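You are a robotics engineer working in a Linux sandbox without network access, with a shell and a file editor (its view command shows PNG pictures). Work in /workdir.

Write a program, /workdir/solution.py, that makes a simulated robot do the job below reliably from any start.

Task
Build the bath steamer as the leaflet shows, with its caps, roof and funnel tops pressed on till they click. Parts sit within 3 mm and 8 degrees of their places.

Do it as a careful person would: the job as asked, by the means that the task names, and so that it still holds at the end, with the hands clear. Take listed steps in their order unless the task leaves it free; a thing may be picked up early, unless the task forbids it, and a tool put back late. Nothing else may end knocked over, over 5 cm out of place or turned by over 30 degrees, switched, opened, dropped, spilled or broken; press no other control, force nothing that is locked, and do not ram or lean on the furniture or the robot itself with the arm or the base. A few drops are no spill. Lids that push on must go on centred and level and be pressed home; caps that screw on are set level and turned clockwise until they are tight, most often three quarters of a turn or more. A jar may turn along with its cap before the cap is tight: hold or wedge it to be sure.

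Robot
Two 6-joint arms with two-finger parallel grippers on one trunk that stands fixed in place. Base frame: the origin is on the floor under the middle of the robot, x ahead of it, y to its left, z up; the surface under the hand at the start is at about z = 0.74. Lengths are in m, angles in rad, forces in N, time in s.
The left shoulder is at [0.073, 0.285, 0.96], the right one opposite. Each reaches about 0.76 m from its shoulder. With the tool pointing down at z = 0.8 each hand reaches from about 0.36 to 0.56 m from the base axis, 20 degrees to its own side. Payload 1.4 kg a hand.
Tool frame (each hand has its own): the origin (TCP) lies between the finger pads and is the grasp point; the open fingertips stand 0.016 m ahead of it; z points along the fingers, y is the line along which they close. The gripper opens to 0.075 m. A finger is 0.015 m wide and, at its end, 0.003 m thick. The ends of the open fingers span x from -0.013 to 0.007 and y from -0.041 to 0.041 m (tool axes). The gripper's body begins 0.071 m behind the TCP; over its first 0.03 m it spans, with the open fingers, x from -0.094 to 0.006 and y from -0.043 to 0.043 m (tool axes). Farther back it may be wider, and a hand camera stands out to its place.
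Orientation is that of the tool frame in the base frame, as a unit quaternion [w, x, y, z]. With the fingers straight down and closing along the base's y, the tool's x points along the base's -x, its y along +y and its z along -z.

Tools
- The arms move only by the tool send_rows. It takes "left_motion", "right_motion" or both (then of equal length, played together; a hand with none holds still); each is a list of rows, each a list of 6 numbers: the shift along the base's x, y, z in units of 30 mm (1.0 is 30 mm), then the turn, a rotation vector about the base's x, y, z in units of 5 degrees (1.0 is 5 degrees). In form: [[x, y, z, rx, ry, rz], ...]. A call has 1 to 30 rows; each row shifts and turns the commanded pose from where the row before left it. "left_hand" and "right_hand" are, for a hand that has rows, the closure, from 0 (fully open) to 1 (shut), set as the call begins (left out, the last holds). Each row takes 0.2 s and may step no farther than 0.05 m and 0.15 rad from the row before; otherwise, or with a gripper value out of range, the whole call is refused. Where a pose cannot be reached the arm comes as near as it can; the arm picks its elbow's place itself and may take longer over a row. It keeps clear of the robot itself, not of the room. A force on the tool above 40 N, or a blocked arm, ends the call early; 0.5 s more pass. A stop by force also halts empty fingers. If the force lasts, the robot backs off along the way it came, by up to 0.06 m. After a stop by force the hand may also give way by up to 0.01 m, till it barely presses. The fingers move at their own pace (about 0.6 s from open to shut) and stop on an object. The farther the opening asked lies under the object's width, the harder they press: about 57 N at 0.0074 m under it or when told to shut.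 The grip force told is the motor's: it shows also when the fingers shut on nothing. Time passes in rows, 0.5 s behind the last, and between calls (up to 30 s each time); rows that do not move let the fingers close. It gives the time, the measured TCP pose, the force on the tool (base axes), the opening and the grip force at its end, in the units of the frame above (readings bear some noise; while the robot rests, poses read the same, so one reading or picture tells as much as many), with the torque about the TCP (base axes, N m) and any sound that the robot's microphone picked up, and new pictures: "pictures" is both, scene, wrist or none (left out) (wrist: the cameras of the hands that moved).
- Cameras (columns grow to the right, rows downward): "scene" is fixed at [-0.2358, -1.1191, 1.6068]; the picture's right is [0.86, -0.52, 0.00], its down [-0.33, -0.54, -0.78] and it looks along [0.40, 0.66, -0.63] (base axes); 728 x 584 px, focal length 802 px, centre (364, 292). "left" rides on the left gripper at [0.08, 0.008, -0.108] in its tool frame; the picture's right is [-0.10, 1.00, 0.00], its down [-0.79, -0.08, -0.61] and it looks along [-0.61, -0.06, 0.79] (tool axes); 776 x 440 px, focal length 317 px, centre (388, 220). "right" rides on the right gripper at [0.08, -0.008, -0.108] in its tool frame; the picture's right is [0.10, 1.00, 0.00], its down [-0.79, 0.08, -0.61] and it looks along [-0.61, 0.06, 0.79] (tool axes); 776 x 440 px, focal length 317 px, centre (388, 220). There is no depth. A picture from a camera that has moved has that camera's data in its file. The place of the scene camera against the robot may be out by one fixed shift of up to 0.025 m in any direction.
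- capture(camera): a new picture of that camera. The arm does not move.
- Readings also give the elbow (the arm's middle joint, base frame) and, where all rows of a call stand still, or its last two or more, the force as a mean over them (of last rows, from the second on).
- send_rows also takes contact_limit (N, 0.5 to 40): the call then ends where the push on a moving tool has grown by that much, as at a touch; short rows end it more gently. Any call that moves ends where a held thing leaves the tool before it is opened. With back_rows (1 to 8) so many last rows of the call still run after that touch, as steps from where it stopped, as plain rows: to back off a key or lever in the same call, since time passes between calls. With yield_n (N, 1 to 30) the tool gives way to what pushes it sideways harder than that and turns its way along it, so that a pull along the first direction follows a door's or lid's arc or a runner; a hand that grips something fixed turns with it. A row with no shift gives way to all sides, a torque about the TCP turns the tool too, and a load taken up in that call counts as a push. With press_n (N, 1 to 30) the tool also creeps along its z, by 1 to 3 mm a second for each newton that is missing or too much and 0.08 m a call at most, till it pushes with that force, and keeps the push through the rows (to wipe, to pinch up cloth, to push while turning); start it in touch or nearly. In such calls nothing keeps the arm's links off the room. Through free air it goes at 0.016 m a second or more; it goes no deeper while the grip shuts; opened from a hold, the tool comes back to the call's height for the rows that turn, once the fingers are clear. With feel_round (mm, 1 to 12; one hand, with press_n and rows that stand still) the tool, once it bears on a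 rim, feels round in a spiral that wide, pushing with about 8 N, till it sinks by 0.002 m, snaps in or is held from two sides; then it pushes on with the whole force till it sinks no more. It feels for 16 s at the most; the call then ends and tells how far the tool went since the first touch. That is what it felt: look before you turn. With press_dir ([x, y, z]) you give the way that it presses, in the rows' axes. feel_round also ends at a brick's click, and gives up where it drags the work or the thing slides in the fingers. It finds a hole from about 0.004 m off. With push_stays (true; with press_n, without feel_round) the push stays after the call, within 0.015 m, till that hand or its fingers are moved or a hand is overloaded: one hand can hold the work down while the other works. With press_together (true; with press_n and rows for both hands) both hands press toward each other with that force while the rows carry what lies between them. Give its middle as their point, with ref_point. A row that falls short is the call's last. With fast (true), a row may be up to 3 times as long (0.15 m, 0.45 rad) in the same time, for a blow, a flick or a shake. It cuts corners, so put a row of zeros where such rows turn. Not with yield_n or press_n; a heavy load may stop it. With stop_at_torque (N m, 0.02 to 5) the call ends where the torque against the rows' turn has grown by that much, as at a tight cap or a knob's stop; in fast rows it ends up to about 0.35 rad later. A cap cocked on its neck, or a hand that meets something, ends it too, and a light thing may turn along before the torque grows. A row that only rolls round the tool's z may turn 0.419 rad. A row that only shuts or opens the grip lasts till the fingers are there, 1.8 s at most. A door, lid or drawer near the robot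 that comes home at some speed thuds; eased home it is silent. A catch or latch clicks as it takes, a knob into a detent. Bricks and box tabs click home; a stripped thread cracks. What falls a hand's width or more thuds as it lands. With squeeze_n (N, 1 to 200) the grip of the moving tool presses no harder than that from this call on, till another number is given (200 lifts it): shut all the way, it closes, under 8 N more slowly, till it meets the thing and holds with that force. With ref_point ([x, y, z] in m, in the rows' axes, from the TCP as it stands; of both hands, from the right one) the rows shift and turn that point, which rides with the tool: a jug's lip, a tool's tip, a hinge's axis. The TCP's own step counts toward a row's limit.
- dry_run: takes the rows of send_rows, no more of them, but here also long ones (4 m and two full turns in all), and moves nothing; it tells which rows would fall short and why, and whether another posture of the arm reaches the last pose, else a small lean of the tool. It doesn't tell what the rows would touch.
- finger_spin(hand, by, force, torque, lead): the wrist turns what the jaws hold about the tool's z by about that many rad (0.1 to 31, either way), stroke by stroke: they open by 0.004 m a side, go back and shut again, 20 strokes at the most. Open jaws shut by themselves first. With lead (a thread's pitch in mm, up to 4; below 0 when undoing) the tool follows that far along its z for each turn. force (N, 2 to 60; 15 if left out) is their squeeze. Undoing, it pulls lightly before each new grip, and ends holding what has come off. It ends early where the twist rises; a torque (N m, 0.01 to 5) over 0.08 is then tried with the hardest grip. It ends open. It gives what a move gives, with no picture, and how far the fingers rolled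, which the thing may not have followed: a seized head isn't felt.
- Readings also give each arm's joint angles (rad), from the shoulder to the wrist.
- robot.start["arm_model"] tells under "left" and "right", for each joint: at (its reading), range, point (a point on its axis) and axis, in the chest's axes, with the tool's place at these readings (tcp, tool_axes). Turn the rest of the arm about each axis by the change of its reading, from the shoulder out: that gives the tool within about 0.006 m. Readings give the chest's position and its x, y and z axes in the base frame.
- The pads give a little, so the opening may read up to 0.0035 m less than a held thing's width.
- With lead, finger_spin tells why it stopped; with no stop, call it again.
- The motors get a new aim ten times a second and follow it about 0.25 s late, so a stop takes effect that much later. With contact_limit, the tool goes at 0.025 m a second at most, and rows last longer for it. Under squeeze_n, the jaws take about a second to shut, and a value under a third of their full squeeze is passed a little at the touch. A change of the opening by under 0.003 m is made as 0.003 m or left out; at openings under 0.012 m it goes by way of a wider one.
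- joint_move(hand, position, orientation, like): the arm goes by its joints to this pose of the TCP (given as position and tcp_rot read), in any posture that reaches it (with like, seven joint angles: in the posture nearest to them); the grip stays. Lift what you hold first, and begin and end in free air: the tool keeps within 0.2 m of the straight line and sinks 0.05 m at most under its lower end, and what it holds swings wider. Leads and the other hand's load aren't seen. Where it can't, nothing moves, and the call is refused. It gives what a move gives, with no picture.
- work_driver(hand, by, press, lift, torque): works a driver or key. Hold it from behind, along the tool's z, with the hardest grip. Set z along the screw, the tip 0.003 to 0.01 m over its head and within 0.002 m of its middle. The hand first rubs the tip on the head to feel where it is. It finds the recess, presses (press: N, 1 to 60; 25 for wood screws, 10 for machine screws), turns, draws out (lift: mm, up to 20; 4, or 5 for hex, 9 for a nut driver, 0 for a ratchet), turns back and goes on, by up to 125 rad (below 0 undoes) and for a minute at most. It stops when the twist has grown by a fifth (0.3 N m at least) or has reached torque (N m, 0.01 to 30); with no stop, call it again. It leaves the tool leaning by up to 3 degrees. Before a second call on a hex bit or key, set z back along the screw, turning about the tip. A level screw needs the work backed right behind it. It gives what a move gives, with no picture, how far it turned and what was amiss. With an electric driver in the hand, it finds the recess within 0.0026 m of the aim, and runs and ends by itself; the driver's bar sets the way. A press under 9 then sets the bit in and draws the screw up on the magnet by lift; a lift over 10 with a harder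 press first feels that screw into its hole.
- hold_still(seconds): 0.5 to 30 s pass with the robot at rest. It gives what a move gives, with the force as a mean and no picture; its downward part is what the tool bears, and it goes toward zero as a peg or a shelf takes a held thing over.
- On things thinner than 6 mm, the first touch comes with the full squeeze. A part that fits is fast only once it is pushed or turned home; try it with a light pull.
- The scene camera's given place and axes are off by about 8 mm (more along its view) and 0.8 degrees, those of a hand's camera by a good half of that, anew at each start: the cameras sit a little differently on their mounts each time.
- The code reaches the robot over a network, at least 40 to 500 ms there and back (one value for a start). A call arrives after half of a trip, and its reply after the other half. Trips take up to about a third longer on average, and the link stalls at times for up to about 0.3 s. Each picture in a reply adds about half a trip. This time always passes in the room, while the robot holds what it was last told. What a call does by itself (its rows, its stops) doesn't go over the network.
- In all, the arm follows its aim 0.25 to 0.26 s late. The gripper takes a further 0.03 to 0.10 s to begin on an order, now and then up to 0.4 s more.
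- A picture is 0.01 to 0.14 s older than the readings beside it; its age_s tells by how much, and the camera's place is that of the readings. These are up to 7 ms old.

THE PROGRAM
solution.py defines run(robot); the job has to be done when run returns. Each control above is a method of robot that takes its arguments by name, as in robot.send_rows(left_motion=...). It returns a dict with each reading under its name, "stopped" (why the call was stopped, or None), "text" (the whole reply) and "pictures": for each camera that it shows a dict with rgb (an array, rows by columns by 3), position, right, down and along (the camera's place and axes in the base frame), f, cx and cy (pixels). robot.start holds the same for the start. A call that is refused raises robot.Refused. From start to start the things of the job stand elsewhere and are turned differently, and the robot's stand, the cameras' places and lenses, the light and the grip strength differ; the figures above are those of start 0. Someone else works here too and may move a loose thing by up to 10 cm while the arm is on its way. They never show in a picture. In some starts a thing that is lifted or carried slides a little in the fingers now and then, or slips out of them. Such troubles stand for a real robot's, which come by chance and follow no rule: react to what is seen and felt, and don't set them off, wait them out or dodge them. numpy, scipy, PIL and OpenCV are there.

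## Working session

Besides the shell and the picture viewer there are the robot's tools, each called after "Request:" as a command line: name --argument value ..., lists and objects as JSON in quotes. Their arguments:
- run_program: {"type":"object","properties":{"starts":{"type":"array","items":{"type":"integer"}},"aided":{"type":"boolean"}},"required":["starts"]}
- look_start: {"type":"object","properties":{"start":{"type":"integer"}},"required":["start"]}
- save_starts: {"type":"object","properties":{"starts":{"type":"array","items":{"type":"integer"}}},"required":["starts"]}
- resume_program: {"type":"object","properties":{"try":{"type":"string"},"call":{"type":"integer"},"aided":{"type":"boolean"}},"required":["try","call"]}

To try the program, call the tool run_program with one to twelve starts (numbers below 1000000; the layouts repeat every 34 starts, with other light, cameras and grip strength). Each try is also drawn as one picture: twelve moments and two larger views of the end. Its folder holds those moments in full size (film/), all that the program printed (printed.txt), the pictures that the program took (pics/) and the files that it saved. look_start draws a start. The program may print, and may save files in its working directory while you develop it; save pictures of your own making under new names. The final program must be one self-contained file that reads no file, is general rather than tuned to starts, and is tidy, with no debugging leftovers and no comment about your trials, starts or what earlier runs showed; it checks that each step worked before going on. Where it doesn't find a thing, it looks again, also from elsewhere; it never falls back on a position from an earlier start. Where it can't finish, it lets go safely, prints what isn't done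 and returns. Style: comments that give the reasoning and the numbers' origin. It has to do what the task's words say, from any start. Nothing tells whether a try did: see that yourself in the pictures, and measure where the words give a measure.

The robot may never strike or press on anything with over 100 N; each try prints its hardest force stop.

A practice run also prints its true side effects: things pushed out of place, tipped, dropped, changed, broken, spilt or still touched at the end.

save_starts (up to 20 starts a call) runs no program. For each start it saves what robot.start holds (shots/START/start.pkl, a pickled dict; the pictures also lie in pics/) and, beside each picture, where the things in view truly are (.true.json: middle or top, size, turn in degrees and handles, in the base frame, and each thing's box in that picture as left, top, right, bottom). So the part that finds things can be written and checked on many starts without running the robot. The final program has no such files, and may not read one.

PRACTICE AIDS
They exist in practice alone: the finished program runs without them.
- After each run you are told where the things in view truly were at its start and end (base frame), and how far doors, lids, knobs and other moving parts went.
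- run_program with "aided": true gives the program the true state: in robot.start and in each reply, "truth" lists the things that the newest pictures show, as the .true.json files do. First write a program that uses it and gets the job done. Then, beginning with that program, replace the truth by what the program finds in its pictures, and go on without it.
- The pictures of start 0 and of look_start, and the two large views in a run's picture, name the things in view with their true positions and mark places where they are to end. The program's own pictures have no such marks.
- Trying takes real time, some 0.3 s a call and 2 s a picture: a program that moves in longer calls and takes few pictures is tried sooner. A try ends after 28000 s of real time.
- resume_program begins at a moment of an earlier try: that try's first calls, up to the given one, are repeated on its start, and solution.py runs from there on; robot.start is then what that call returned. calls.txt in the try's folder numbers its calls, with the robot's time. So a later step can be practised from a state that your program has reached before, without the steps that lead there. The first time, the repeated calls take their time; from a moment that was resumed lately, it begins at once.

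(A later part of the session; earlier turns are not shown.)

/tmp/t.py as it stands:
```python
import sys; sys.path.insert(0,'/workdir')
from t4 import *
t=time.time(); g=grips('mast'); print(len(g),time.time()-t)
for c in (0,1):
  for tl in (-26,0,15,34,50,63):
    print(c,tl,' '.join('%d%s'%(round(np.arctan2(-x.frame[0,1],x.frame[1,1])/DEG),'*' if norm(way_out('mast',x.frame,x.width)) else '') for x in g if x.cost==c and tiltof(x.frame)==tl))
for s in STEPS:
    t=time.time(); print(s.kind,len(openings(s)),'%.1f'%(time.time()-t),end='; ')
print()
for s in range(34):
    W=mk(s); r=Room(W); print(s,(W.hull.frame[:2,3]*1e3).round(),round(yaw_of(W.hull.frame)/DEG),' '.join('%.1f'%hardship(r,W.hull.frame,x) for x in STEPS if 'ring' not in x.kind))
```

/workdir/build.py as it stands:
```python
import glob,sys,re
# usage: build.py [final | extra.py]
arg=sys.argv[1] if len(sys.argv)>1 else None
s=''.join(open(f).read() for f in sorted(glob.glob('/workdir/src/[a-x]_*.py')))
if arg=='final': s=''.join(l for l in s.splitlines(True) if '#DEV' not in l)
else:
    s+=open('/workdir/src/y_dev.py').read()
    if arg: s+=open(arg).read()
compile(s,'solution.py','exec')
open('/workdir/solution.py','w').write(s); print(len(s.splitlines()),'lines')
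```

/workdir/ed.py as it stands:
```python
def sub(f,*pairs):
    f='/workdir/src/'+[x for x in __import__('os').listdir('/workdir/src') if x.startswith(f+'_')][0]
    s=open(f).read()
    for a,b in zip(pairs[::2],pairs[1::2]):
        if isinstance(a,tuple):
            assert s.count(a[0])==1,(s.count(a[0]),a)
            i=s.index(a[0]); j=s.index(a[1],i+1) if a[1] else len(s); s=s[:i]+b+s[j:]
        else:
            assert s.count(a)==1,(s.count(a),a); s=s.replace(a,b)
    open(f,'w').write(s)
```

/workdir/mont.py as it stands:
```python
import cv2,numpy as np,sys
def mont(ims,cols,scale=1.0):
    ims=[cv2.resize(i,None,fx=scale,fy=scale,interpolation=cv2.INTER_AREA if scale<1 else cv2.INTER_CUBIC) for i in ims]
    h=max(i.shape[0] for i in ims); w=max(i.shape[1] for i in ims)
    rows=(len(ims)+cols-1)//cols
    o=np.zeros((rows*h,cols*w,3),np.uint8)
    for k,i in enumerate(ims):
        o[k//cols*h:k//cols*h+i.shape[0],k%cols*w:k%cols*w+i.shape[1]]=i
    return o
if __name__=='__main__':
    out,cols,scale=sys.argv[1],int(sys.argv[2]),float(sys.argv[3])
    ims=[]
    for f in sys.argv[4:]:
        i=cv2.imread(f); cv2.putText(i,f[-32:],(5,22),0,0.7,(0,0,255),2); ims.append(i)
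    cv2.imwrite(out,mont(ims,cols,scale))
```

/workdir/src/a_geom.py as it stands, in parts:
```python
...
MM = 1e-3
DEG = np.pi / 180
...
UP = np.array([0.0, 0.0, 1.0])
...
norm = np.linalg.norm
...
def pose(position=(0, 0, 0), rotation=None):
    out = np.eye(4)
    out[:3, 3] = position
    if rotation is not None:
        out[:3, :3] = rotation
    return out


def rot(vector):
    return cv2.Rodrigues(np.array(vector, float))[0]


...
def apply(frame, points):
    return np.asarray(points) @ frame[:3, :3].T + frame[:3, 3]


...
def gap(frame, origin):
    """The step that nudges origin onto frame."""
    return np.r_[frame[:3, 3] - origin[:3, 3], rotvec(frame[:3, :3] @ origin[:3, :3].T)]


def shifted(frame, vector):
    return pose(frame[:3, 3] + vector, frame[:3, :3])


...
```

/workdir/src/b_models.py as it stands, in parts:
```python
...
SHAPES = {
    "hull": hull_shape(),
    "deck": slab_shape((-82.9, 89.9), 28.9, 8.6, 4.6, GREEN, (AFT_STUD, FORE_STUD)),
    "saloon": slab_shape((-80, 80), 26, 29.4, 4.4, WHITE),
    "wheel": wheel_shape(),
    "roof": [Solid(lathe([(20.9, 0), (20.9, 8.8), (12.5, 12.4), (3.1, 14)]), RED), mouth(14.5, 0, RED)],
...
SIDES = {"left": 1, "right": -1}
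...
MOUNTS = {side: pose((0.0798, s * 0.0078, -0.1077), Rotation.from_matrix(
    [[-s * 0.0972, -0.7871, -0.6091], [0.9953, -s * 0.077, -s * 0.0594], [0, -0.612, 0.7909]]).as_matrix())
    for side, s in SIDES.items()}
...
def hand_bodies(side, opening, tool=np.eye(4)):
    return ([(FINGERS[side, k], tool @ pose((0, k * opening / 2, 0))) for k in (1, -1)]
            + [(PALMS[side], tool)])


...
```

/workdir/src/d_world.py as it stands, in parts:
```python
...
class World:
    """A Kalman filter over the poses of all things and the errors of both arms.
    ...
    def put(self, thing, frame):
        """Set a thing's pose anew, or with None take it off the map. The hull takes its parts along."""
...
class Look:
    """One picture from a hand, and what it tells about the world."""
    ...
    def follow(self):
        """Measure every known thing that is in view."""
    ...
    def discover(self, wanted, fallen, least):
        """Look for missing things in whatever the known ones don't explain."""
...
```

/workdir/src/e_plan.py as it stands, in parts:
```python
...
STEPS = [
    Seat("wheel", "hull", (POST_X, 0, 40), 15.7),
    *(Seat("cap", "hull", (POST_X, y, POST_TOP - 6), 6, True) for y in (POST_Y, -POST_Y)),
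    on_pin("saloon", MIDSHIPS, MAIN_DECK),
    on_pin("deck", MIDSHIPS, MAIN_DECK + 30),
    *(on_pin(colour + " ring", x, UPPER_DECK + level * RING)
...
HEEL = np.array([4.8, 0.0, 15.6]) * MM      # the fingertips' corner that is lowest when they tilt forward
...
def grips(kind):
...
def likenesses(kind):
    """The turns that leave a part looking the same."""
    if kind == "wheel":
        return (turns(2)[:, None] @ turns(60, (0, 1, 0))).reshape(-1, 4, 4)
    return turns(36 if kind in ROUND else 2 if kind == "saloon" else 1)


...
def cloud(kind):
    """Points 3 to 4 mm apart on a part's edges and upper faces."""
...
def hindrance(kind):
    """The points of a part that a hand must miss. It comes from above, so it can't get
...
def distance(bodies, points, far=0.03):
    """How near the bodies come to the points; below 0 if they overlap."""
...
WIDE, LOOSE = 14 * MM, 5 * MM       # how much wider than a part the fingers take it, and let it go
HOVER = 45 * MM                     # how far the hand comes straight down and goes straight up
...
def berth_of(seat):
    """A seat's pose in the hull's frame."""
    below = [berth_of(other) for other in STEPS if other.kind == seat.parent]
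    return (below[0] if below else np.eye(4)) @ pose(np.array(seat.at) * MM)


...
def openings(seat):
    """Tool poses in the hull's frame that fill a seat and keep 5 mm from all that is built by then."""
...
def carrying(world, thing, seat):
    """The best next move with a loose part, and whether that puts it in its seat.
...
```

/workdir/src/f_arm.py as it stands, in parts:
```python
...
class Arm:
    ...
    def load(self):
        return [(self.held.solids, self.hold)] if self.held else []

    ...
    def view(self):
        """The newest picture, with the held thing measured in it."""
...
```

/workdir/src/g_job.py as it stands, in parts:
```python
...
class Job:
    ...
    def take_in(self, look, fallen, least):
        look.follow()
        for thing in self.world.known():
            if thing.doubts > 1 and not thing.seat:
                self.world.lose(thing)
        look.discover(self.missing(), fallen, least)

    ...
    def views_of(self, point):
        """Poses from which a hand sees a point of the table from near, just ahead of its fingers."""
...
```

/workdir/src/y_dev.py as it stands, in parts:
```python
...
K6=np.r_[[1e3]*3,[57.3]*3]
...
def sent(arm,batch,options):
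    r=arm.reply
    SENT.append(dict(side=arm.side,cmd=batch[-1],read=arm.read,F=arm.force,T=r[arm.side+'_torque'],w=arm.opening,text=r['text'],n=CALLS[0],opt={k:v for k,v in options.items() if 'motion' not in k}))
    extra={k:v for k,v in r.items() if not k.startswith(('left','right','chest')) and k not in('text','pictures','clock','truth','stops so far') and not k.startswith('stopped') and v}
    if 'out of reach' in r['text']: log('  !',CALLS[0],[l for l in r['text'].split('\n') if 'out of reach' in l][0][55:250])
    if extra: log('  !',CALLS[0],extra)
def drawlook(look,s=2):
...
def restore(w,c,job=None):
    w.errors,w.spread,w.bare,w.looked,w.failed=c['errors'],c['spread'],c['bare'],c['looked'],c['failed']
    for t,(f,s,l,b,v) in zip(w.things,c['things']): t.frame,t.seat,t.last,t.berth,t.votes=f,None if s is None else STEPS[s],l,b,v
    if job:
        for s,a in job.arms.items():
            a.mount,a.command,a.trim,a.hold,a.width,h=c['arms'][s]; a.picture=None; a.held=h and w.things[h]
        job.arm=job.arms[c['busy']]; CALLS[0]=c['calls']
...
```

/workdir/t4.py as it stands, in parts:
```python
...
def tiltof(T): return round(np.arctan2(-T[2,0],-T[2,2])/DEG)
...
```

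```bash
cd /workdir && cat > /tmp/e2.py <<'EOF'
import sys; sys.path.insert(0,'/workdir')
from ed import sub
sub('e',
('''    """Tool poses in the hull's frame that fill''','def carrying('),
'''    """Tool poses in the hull's frame that fill a seat past all that is built by then, and their costs."""
    berth = berth_of(seat)
    built = np.concatenate([cloud("hull")] + [apply(berth_of(other), hindrance(other.kind))
                                              for other in STEPS[:STEPS.index(seat)]])
    built = built[built[:, 2] > berth[2, 3] + 10 * MM]
    ways = [(tool, grip.cost / 2 + crowding(distance(hand_bodies("right", grip.width + LOOSE, tool), built)))
            for grip in grips(seat.kind) for tool in berth @ likenesses(seat.kind) @ grip.frame]
    return tuple(map(np.array, zip(*(way for way in ways if way[1] < 4))))


def hardship(room, hull, seat):
    """How hard a seat will be to reach with the hull in this pose."""
    tools, costs = openings(seat)
    strains = [room.strains(side, hull @ tools, max((seat.entry + 12) * MM, HOVER)) for side in SIDES]
    return (strains + costs - costs.min()).min(initial=12)


''',
'''(max(8 * MM - clear, 0) / (4 * MM)) ** 2 if clear > 0.5 * MM else np.inf''','crowding(clear)',
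'''class Stances:''','''def crowding(clear):
    """The cost of a hand's coming that near to other things."""
    return (max(8 * MM - clear, 0) / (4 * MM)) ** 2 if clear > 0.5 * MM else np.inf


class Stances:''')
EOF
python3 /tmp/e2.py; sed -i '/^for c in (0,1)/,+2d' /tmp/t.py; python3 /tmp/t.py
```

```text
398 2.47239351272583
wheel 2 0.7; cap 2 0.4; cap 2 0.4; saloon 2 0.1; deck 2 0.1; red ring 2 0.4; blue ring 2 0.5; white ring 2 0.3; white ring 2 0.4; blue ring 2 0.3; red ring 2 0.3; funnel top 2 0.1; funnel top 2 0.1; wheelhouse 2 0.9; roof 2 0.3; mast 2 0.5; lifebuoy 2 0.7; sailor 2 3.4; captain 2 3.5; 
0 [ 371. -192.] -91 0.8 0.0 0.3 0.5 0.0 0.0 0.0 0.0 0.0 0.3 0.0 0.2 1.5
1 [399. -69.] -92 0.8 0.0 0.3 0.5 0.0 0.1 0.0 0.0 0.0 0.3 0.1 0.4 1.2
2 [ 400. -128.] 91 0.8 0.4 0.0 0.5 0.0 0.0 0.0 0.0 0.0 0.3 0.0 0.6 0.9
3 [ 512. -226.] -91 0.8 0.7 0.4 1.2 0.6 0.1 0.1 0.1 0.4 0.3 0.2 1.7 1.5
4 [403. -58.] -90 0.8 0.0 0.3 0.5 0.1 0.1 0.1 0.0 0.0 0.3 0.1 0.6 1.2
5 [ 473. -176.] 163 1.5 0.9 4.3 0.5 0.1 0.1 0.1 0.0 0.0 0.3 0.4 0.6 0.2
6 [478. -57.] -87 0.8 0.1 0.4 0.7 0.5 0.3 0.2 0.1 0.3 0.3 0.4 1.7 1.5
7 [ 493. -157.] -92 0.9 1.5 0.4 0.6 0.3 0.1 0.1 0.0 0.3 0.3 0.5 1.5 1.5
8 [ 497. -119.] -83 0.8 0.7 0.4 1.2 0.7 0.3 0.1 0.3 0.4 0.3 0.8 1.9 1.5
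9 [ 397. -253.] -91 0.8 0.0 0.2 0.5 0.0 0.0 0.0 0.0 0.0 0.5 0.0 0.2 1.5
10 [563. -98.] 41 0.8 0.0 0.0 0.5 0.3 0.3 0.6 1.2 0.9 3.1 0.2 1.8 12.0
11 [ 403. -158.] -90 0.8 0.0 0.4 0.5 0.0 0.0 0.0 0.0 0.0 0.3 0.0 0.3 1.5
12 [ 404. -191.] -90 0.8 0.0 0.4 0.5 0.0 0.0 0.0 0.0 0.0 0.3 0.0 0.3 1.5
13 [ 412. -157.] -92 0.8 0.1 0.4 0.5 0.0 0.0 0.0 0.0 0.0 0.3 0.0 0.4 1.5
14 [405. -52.] -94 0.8 0.0 0.4 0.5 0.1 0.1 0.1 0.0 0.0 0.3 0.0 0.5 1.2
15 [ 468. -147.] -94 0.9 0.7 0.4 0.5 0.1 0.1 0.1 0.0 0.0 0.3 0.3 0.9 1.5
16 [ 378. -199.] -92 0.8 0.0 0.4 0.5 0.0 0.0 0.0 0.0 0.0 0.3 0.0 0.2 1.5
17 [402. -71.] -89 0.8 0.0 0.4 0.5 0.0 0.1 0.0 0.0 0.0 0.3 0.1 0.6 1.2
18 [ 456. -143.] -88 0.8 0.2 0.4 0.5 0.1 0.1 0.1 0.0 0.0 0.3 0.2 0.9 1.5
19 [ 503. -108.] -90 0.9 0.7 0.4 0.9 0.6 0.3 0.2 0.2 0.5 0.3 1.0 1.8 1.5
20 [ 503. -158.] -90 0.9 1.5 0.4 0.9 0.5 0.2 0.1 0.1 0.5 0.3 0.5 1.7 1.5
21 [ 476. -102.] -107 0.9 1.5 0.4 0.5 0.1 0.3 0.1 0.0 0.1 0.3 0.9 0.9 1.2
22 [469.  15.] -82 0.8 0.0 0.4 0.5 0.2 0.1 0.3 0.3 0.5 0.3 0.0 3.0 1.2
23 [614. -51.] -69 1.0 2.4 0.4 2.4 2.4 1.5 1.4 1.8 2.0 2.7 1.4 12.0 1.5
24 [ 503. -158.] -90 0.9 1.5 0.4 0.9 0.5 0.2 0.1 0.1 0.5 0.3 0.5 1.7 1.5
25 [ 469. -156.] 92 0.8 0.4 0.0 0.6 0.1 0.1 0.1 0.0 0.1 0.3 0.0 1.0 2.2
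26 [ 578. -116.] 47 0.8 0.2 0.0 0.5 0.3 0.3 0.6 1.2 1.2 3.1 0.2 1.8 12.0
27 [ 426. -250.] -92 0.8 0.0 0.4 0.5 0.0 0.0 0.0 0.0 0.0 0.4 0.0 0.7 1.5
28 [ 449. -137.] -90 0.8 0.1 0.4 0.5 0.1 0.1 0.1 0.0 0.0 0.3 0.1 0.9 1.5
29 [ 545. -160.] -91 1.2 3.2 0.4 1.9 1.3 0.3 0.3 0.6 0.7 0.6 1.2 3.7 1.5
30 [ 433. -108.] -96 0.8 0.1 0.4 0.5 0.1 0.1 0.1 0.0 0.0 0.3 0.3 0.7 1.2
31 [453. -98.] -89 0.8 0.1 0.4 0.5 0.1 0.1 0.1 0.0 0.1 0.3 0.4 1.0 1.5
32 [ 453. -208.] -90 0.8 0.1 0.4 0.5 0.0 0.1 0.0 0.0 0.0 0.3 0.0 0.9 1.5
33 [ 553. -208.] -90 1.1 2.5 0.4 2.6 1.6 0.3 0.3 0.8 0.9 0.8 1.1 4.0 1.5
```

```bash
cd /workdir && (OMP_NUM_THREADS=1 python3 t4.py 5 10 23 26 33 29 21 22 7 8 19 25 $(seq 0 4) 6 9 $(seq 11 18) 20 24 27 28 30 31 32 > t4.out 2>&1 &) ; cat > rep.py <<'EOF'
from dev import *
from PIL import Image
def world_at(d,call):
    cs=sorted(f for f in glob.glob(d+'/c[0-9]*.pkl') if int(f[-8:-4])<=call); c=pickle.load(open(cs[-1],'rb'))
    W=World(); restore(W,c); return W,c
def pic_calls(d):
    out={}; n=0
    for l in open(d+'/calls.txt'):
        pass
    S=pickle.load(open(d+'/sent.pkl','rb'))
    js=[(f,json.load(open(f))) for f in sorted(glob.glob(d+'/pics/*.json')) if 'true' not in f and 'scene' not in f]
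    k=0
    for s in S:
        if s['opt'].get('pictures')=='wrist':
            p=(s['read']@MOUNTS[s['side']])[:3,3]
            for j in range(k,len(js)):
                if s['side'] in js[j][0] and norm(np.array(js[j][1]['position'])-p)<1e-3:
                    out[s['n']]=(js[j][0],js[j][1],s); k=j+1; break
    return out
def look_at(W,c,P,call):
    f,j,s=P[call]; pic=dict(j); pic['rgb']=np.array(Image.open(f[:-5]+'.png').convert('RGB'))
    return Look(W,s['side'],pic,c['arms'][s['side']][0],s['w'])
def thing(W,k,i=0): return [t for t in W.things if t.kind==k][i]
EOF
ls runs/019_start8/pics | tail -4; cat runs/019_start8/pics/$(ls runs/019_start8/pics | grep -v true| grep json | tail -1) | tr -d ' \n' | cut -c1-500; cat > /tmp/t.py <<'EOF'
import sys; sys.path.insert(0,'/workdir')
from t4 import *
for s in STEPS[-2:]:
    T,c=openings(s); print(s.kind,len(c),c.min())
    print(' '.join('%d/%d/%d:%.1f'%(round(np.arctan2(-t[0,1],t[1,1])/DEG),tiltof(t),round(apply(t,HEEL)[2]*1e3-36),k) for t,k in zip(T,c) if k<1.3 and tiltof(t) in(0,15,28,40,50)))
EOF
python3 /tmp/t.py
```

```text
029_left.json
029_left.png
031_left.json
031_left.png
{"position":[0.4493,0.1946,0.92],"right":[0.988,0.1382,0.0691],"down":[0.0452,-0.6861,0.7261],"along":[0.1476,-0.7142,-0.6841],"f":316.8,"cx":388.0,"cy":220.0,"age_s":0.11}
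sailor 399 0.0
110/0/12:1.1 120/0/12:0.9 -130/40/12:1.3 -120/40/12:1.0 -110/40/12:1.1 -100/40/12:0.7 -90/40/12:0.4 -80/40/12:0.2 -70/40/12:0.1 -150/50/12:1.1 -140/50/12:0.4 -130/50/12:0.3 -120/50/12:0.0 -110/50/12:0.0 -100/50/12:0.0 -90/50/12:0.0 -80/50/12:0.0 -70/50/12:0.0 100/0/17:1.1 110/0/17:0.9 120/0/17:1.1 -120/40/17:1.1 -110/40/17:1.2 -100/40/17:0.8 -90/40/17:0.7 -80/40/17:0.4 -70/40/17:0.3 -150/50/17:1.1 -140/50/17:0.7 -130/50/17:0.5 -120/50/17:0.3 -110/50/17:0.2 -100/50/17:0.2 -90/50/17:0.2 -80/50/17:0.2 -70/50/17:0.2 -60/50/17:1.3 80/0/33:1.3 90/0/33:1.0 100/0/33:1.0 110/0/33:1.0 120/0/33:1.0 130/0/33:1.2 -80/40/33:1.2 -70/40/33:1.1 -60/40/33:1.1 -130/50/33:1.2 -120/50/33:1.0 -110/50/33:1.0 -100/50/33:1.0 -90/50/33:1.0 -80/50/33:1.0 -70/50/33:1.0 -60/50/33:1.0 -50/50/33:1.0
captain 400 0.0
-120/0/12:0.9 -110/0/12:1.1 70/40/12:0.1 80/40/12:0.2 90/40/12:0.4 100/40/12:0.7 110/40/12:1.1 120/40/12:1.0 130/40/12:1.3 70/50/12:0.0 80/50/12:0.0 90/50/12:0.0 100/50/12:0.0 110/50/12:0.0 120/50/12:0.0 130/50/12:0.3 140/50/12:0.4 150/50/12:1.0 -120/0/17:1.1 -110/0/17:0.9 -100/0/17:1.1 -90/0/17:1.1 70/40/17:0.3 80/40/17:0.5 90/40/17:0.7 100/40/17:0.9 110/40/17:1.2 120/40/17:1.1 60/50/17:1.3 70/50/17:0.2 80/50/17:0.2 90/50/17:0.2 100/50/17:0.2 110/50/17:0.2 120/50/17:0.3 130/50/17:0.5 140/50/17:0.7 150/50/17:1.0 -130/0/33:1.2 -120/0/33:1.0 -110/0/33:1.0 -100/0/33:1.0 -90/0/33:1.0 60/40/33:1.1 70/40/33:1.1 80/40/33:1.2 50/50/33:1.0 60/50/33:1.0 70/50/33:1.0 80/50/33:1.0 90/50/33:1.0 100/50/33:1.0 110/50/33:1.0 120/50/33:1.0 130/50/33:1.2
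```

```bash
cd /workdir && cat > /tmp/t.py <<'EOF'
import sys; sys.path.insert(0,'/workdir')
from rep import *
def trial(d,kind,calls,last=None,dx=(0,0)):
    P=pic_calls(d)
    for call in calls:
        if call not in P: continue
        W,c=world_at(d,calls[0] if last else call); th=thing(W,kind); F=th.frame
        if F is None: continue
        look=look_at(W,c,P,call); 
        if not last: look.follow(); F=th.frame
        W.put(th,None); th.last=shifted(F,(*dx,0)); t=time.time(); QUIET[0]=True
        look.discover([th],True,.55)
        print(call,'%.1fs'%(time.time()-t),None if th.frame is None else (gap(th.frame,F)*K6).round(),['%.2f/%.2f'%(-x,f.share) for a,f,x,_ in getattr(look,'notes',[]) if x<0])
trial('runs/019_start4','mast',range(364,372),True)
trial('runs/019_start8','hull',range(19,28),True)
trial('runs/019_start4','hull',range(366,386),False,(.05,-.05))
EOF
python3 /tmp/t.py; rm -f log.txt
```

```text
364 2.7s None ['0.62/0.03', '0.62/0.05', '0.79/0.58', '0.69/0.36', '0.79/0.58', '0.69/0.35']
365 2.7s None ['0.61/0.03', '0.61/0.05', '0.80/0.55', '0.68/0.19', '0.80/0.55', '0.68/0.18']
366 2.7s None ['0.65/0.24', '0.65/0.26', '0.58/0.13', '0.58/0.22', '0.59/0.14', '0.59/0.17', '0.76/0.40', '0.57/0.18', '0.76/0.52', '0.57/0.13']
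367 2.7s None ['0.59/0.17', '0.59/0.15', '0.76/0.42', '0.57/0.13', '0.76/0.31', '0.57/0.12']
368 2.9s None ['0.65/0.18', '0.65/0.26', '0.64/0.24', '0.64/0.16', '0.58/0.17', '0.58/0.14', '0.58/0.14', '0.58/0.12', '0.66/0.03', '0.66/0.03', '0.79/0.59', '0.64/0.14', '0.79/0.59', '0.64/0.14']
369 2.7s None ['0.64/0.25', '0.64/0.25', '0.58/0.12', '0.58/0.22', '0.59/0.08', '0.59/0.14', '0.76/0.38', '0.58/0.11', '0.76/0.48', '0.58/0.16']
370 2.7s None ['0.59/0.13', '0.59/0.22', '0.59/0.27', '0.59/0.37', '0.59/0.22', '0.59/0.20', '0.79/0.52', '0.61/0.50', '0.79/0.61', '0.61/0.61']
371 2.4s None []
19 1.1s [ 0. -0. -0. -0. -0.  0.] ['0.94/0.78', '0.83/0.29', '0.86/0.78', '0.80/0.40']
20 0.8s [71. 25. -0. -0. -0. -2.] ['0.75/0.75', '0.73/0.36']
21 0.5s None []
366 0.5s [ 0.  0. -0.  0. -0. -0.] ['0.74/0.95', '0.69/0.09']
367 0.3s None []
368 0.3s None []
369 0.5s [ 0.  0. -0.  0. -0. -0.] ['0.75/0.96', '0.69/0.13']
370 0.6s [ 0.  0. -0.  0.  0. -0.] ['0.73/0.92', '0.71/0.56']
371 0.6s [ 0.  1. -0.  0. -0. -0.] ['0.76/0.85', '0.69/0.03']
372 0.4s None []
373 0.9s [ 0.  0. -0.  0.  0. -0.] ['0.73/0.15', '0.72/0.87', '0.77/0.92', '0.69/0.25']
374 1.0s [-0.  0. -0.  0. -0. -0.] ['0.73/0.11', '0.72/0.36', '0.79/0.90', '0.69/0.26']
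375 0.4s None []
376 0.3s None []
377 0.4s None []
379 0.9s [ 0.  0. -0.  0.  0. -0.] ['0.93/0.81', '0.82/0.32', '0.76/0.81', '0.67/0.30']
383 0.4s None []
384 0.4s None []
385 0.3s None []
```

```bash
cd /workdir && cat > /tmp/t.py <<'EOF'
import sys; sys.path.insert(0,'/workdir')
from rep import *
d='runs/019_start4'; P=pic_calls(d); ims=[]
for call in (364,366,367,370):
    W,c=world_at(d,363); th=thing(W,'mast'); F=th.frame
    look=look_at(W,c,P,call); W.put(th,None); th.last=F; QUIET[0]=True
    look.discover([th],True,.55)
    look.notes=[max(look.notes,key=lambda n:n[1].share*-n[2])]
    im=drawlook(look,4); p=((look.view.size-look.notes[0][3][0].mean(0))*4).astype(int)
    im=cv2.getRectSubPix(im,(600,500),tuple(map(float,p))); ims.append(im)
cv2.imwrite('/tmp/m.jpg',np.vstack([np.hstack(ims[:2]),np.hstack(ims[2:])]))
EOF
python3 /tmp/t.py; rm -f log.txt; cat t4.out
```

```text
5 33s relay wheel 7.8l6/6; wheel 6.3r28/28; FETCH saloon 1.9l34/34[-120.    0.    0.]; relay saloon 3.0l8/8
10 12s relay wheel 3.0l6/6; relay saloon 4.3l28/28; relay deck 3.2l0/0; TOW(mast) 4.6l45/45[-120.   90.   28.]; relay mast 2.8r22/22
23 17s cap 5.4l45/45; FETCH saloon 2.0l34/34[-90.  30.   0.]; saloon 6.4l50/50; relay deck 6.5l8/8; TOW(roof) 3.2r28/28[-150.   -0.  -14.]; mast 6.8r54/54; relay sailor 5.7r34/34
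26 10s relay wheel 3.4l24/6; relay saloon 8.5l45/45; relay deck 2.6l8/8; white ring 6.9r54/54; TOW(mast) 4.5l45/45[-120.  -30.   14.]; relay mast 4.3r15/15
```

View /tmp/m.jpg

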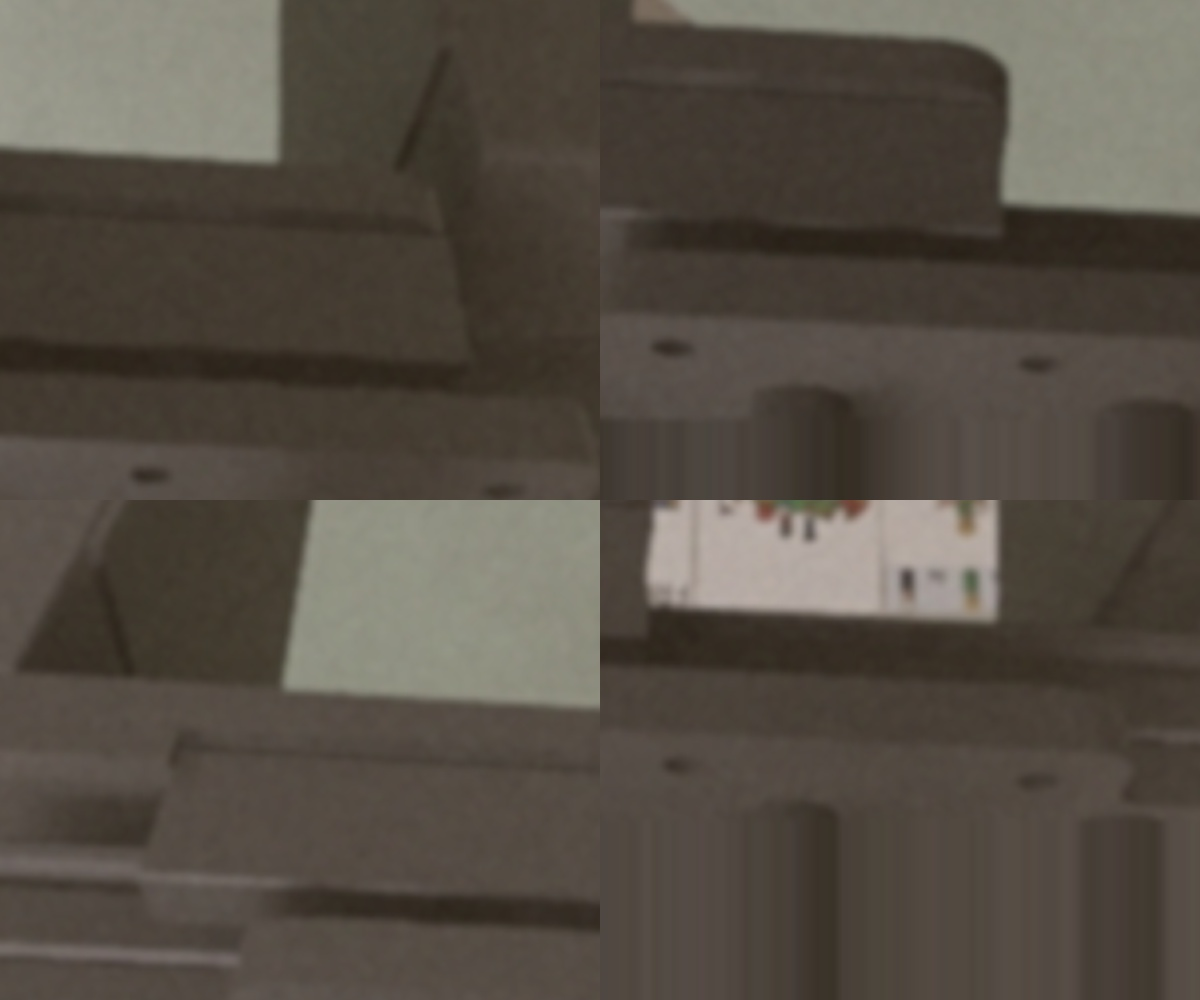

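```bash
cd /workdir && sed -i '/^def drawlook/,$d' dev.py && sed -i 's/(600,500)/(480,360)/' /tmp/t.py && python3 /tmp/t.py; rm -f log.txt
```

```text
(no output)
```

View /tmp/m.jpg

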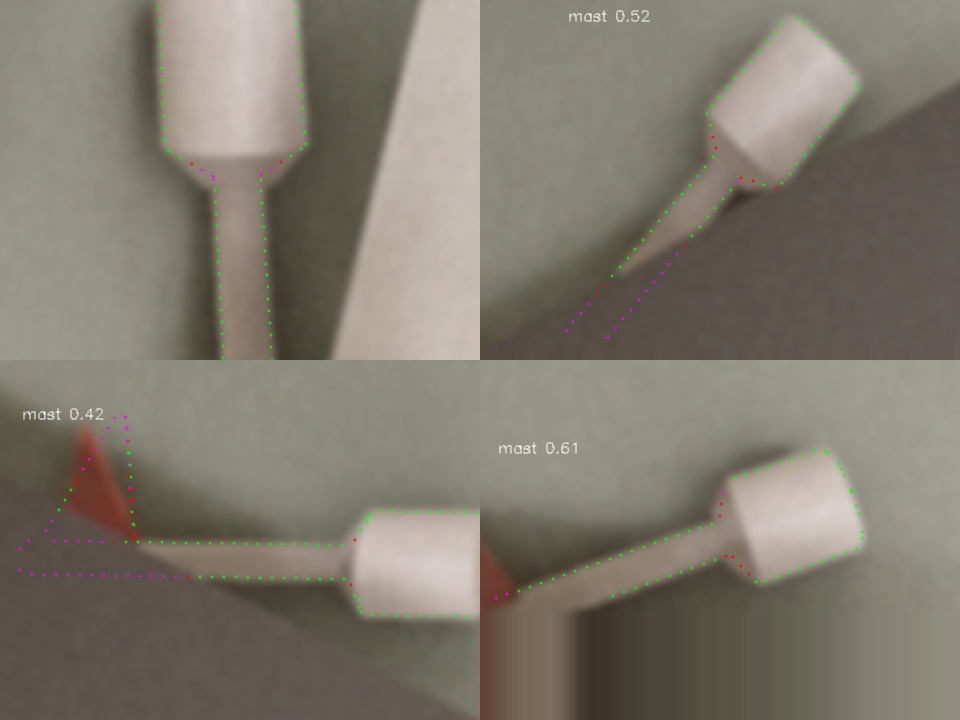

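```bash
cd /workdir && cat > /tmp/e3.py <<'EOF'
import sys; sys.path.insert(0,'/workdir')
from ed import sub
sub('b','(9.8, 24.1), (3.2, 27.8)]','(9.8, 24.1), (3.2, 29.5)]','[(3.2, 27.8), (3.2, 94.8)','[(3.2, 29.5), (3.2, 94.8)')
sub('d',
('    over, aside, along =','def freedom'),
'''    over, aside, along = rot((np.pi, 0, 0)), rot((np.pi / 2, 0, 0)), rot((0, np.pi / 2, 0))
    turns = {"deck": (), "hull": (), "wheel": (), "roof": (over,), "saloon": (aside,), "cap": (over, along),
             "funnel top": (over, along), "wheelhouse": (over, along),
             "mast": [along @ rot(UP * roll * DEG) for roll in (-100, -60, -20, 20, 60, 100)]}.get(kind, (along,))
    corners = np.concatenate([solid.corners for solid in SHAPES[kind] if not solid.hollow])
    return [pose((0, 0, -(corners @ turn[2]).min()), turn) for turn in (np.eye(3), *turns)]


''',
('    """What is known of a thing just from','    shift, yaw ='),
'''    """What is known of a thing just from its being in its seat or on the table. The wheel and a lying mast also roll."""
    axle = thing.frame[:3, 1 if thing.kind == "wheel" else 2]
    rolls = thing.kind in ("wheel", "mast") and abs(axle[2]) < 0.5
    axes = np.c_[np.cross(axle, UP), axle, UP] if rolls else np.eye(3)
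''',
'''                frame[:2, 3] -= apply(frame, solids[0].centre + solids[1].centre * (thing.kind == "mast") / 2)[:2]
''','''                frame[:2, 3] -= apply(frame, (low + high) / 2)[:2]
''',
'''        cell = max(solid.radius for solid in solids) / 25
''','''        low, high = np.percentile(np.concatenate([solid.corners for solid in solids]), (0, 100), 0)
        cell = (high - low).max() / 60
''',
'''                plan = np.zeros((91, 91), np.float32)''','''                plan = np.zeros((81, 81), np.float32)''','/ cell + 45','/ cell + 40')
sub('g','''    def look(self):''','''    def look(self, least=0.55):''','self.take_in(look, True, 0.55)','self.take_in(look, True, least)',
'for swing, z in ((0, 0.97), (-8, 0.93))[:rounds]:','for swing, z, least in ((0, 0.97, 0.55), (-8, 0.93, 0.45))[:rounds]:\n            near = [] if thing.last is None else self.views_of(where)',
'        near = [] if thing.last is None else self.views_of(where)\n        for','        for',
'''OPEN, pictures="wrist")
                self.look()
''','''OPEN, pictures="wrist")
                self.look(least)
''')
EOF
python3 /tmp/e3.py; python3 build.py; sleep 240; cat t4.out
```

```text
1921 lines
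5 33s relay wheel 7.8l6/6; wheel 6.3r28/28; FETCH saloon 1.9l34/34[-120.    0.    0.]; relay saloon 3.0l8/8
10 12s relay wheel 3.0l6/6; relay saloon 4.3l28/28; relay deck 3.2l0/0; TOW(mast) 4.6l45/45[-120.   90.   28.]; relay mast 2.8r22/22
23 17s cap 5.4l45/45; FETCH saloon 2.0l34/34[-90.  30.   0.]; saloon 6.4l50/50; relay deck 6.5l8/8; TOW(roof) 3.2r28/28[-150.   -0.  -14.]; mast 6.8r54/54; relay sailor 5.7r34/34
26 10s relay wheel 3.4l24/6; relay saloon 8.5l45/45; relay deck 2.6l8/8; white ring 6.9r54/54; TOW(mast) 4.5l45/45[-120.  -30.   14.]; relay mast 4.3r15/15
33 10s cap 9.4r40/40; relay saloon 7.7l28/28; relay deck 4.4l8/8; relay mast 4.2r28/28; sailor 5.1r15/15
29 11s wheel 6.9l34/34; saloon 9.2l54/54; relay deck 4.0l8/8; wheelhouse 5.4r50/50; relay sailor 14.9r58/58
21 9s FETCH saloon 3.4l45/45[-150.   60.    0.]; relay saloon 4.4l-8/-8; FETCH deck 3.2l40/40[-30.  60.  28.]; relay deck 7.3l28/28; relay wheelhouse 1.6l8/8
22 8s relay lifebuoy 4.3r8/8
7 9s relay saloon 10.3l50/50; relay mast 5.5r40/40
8 8s relay saloon 9.0l-26/-26; relay deck 3.0l8/8; blue ring 5.8r50/50
19 8s saloon 9.0r54/54; relay deck 3.4l8/8; relay wheelhouse 1.9l8/8
25 14s relay wheel 4.7l15/15; relay saloon 3.6l22/22; relay deck 2.1l8/8; relay captain 5.1r22/22
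0 8s relay deck 2.0l8/8
1 7s 
2 8s relay cap 2.3l8/8
3 7s relay saloon 5.3l34/34
4 7s 
6 8s relay deck 3.0l8/8; red ring 5.2l45/45; lifebuoy 5.2l40/40
9 11s relay saloon 2.5l8/8; relay deck 2.0l8/8
11 8s saloon 7.2r50/50
12 7s 
13 8s 
14 7s 
15 7s relay saloon 2.5l8/8
16 9s relay deck 2.0l8/8
17 7s 
18 8s 
20 5s saloon 5.5l50/50
24 7s 
27 9s relay saloon 3.0l15/15
28 6s 
30 6s 
31 9s relay sailor 7.3r50/50
32 9s 
```

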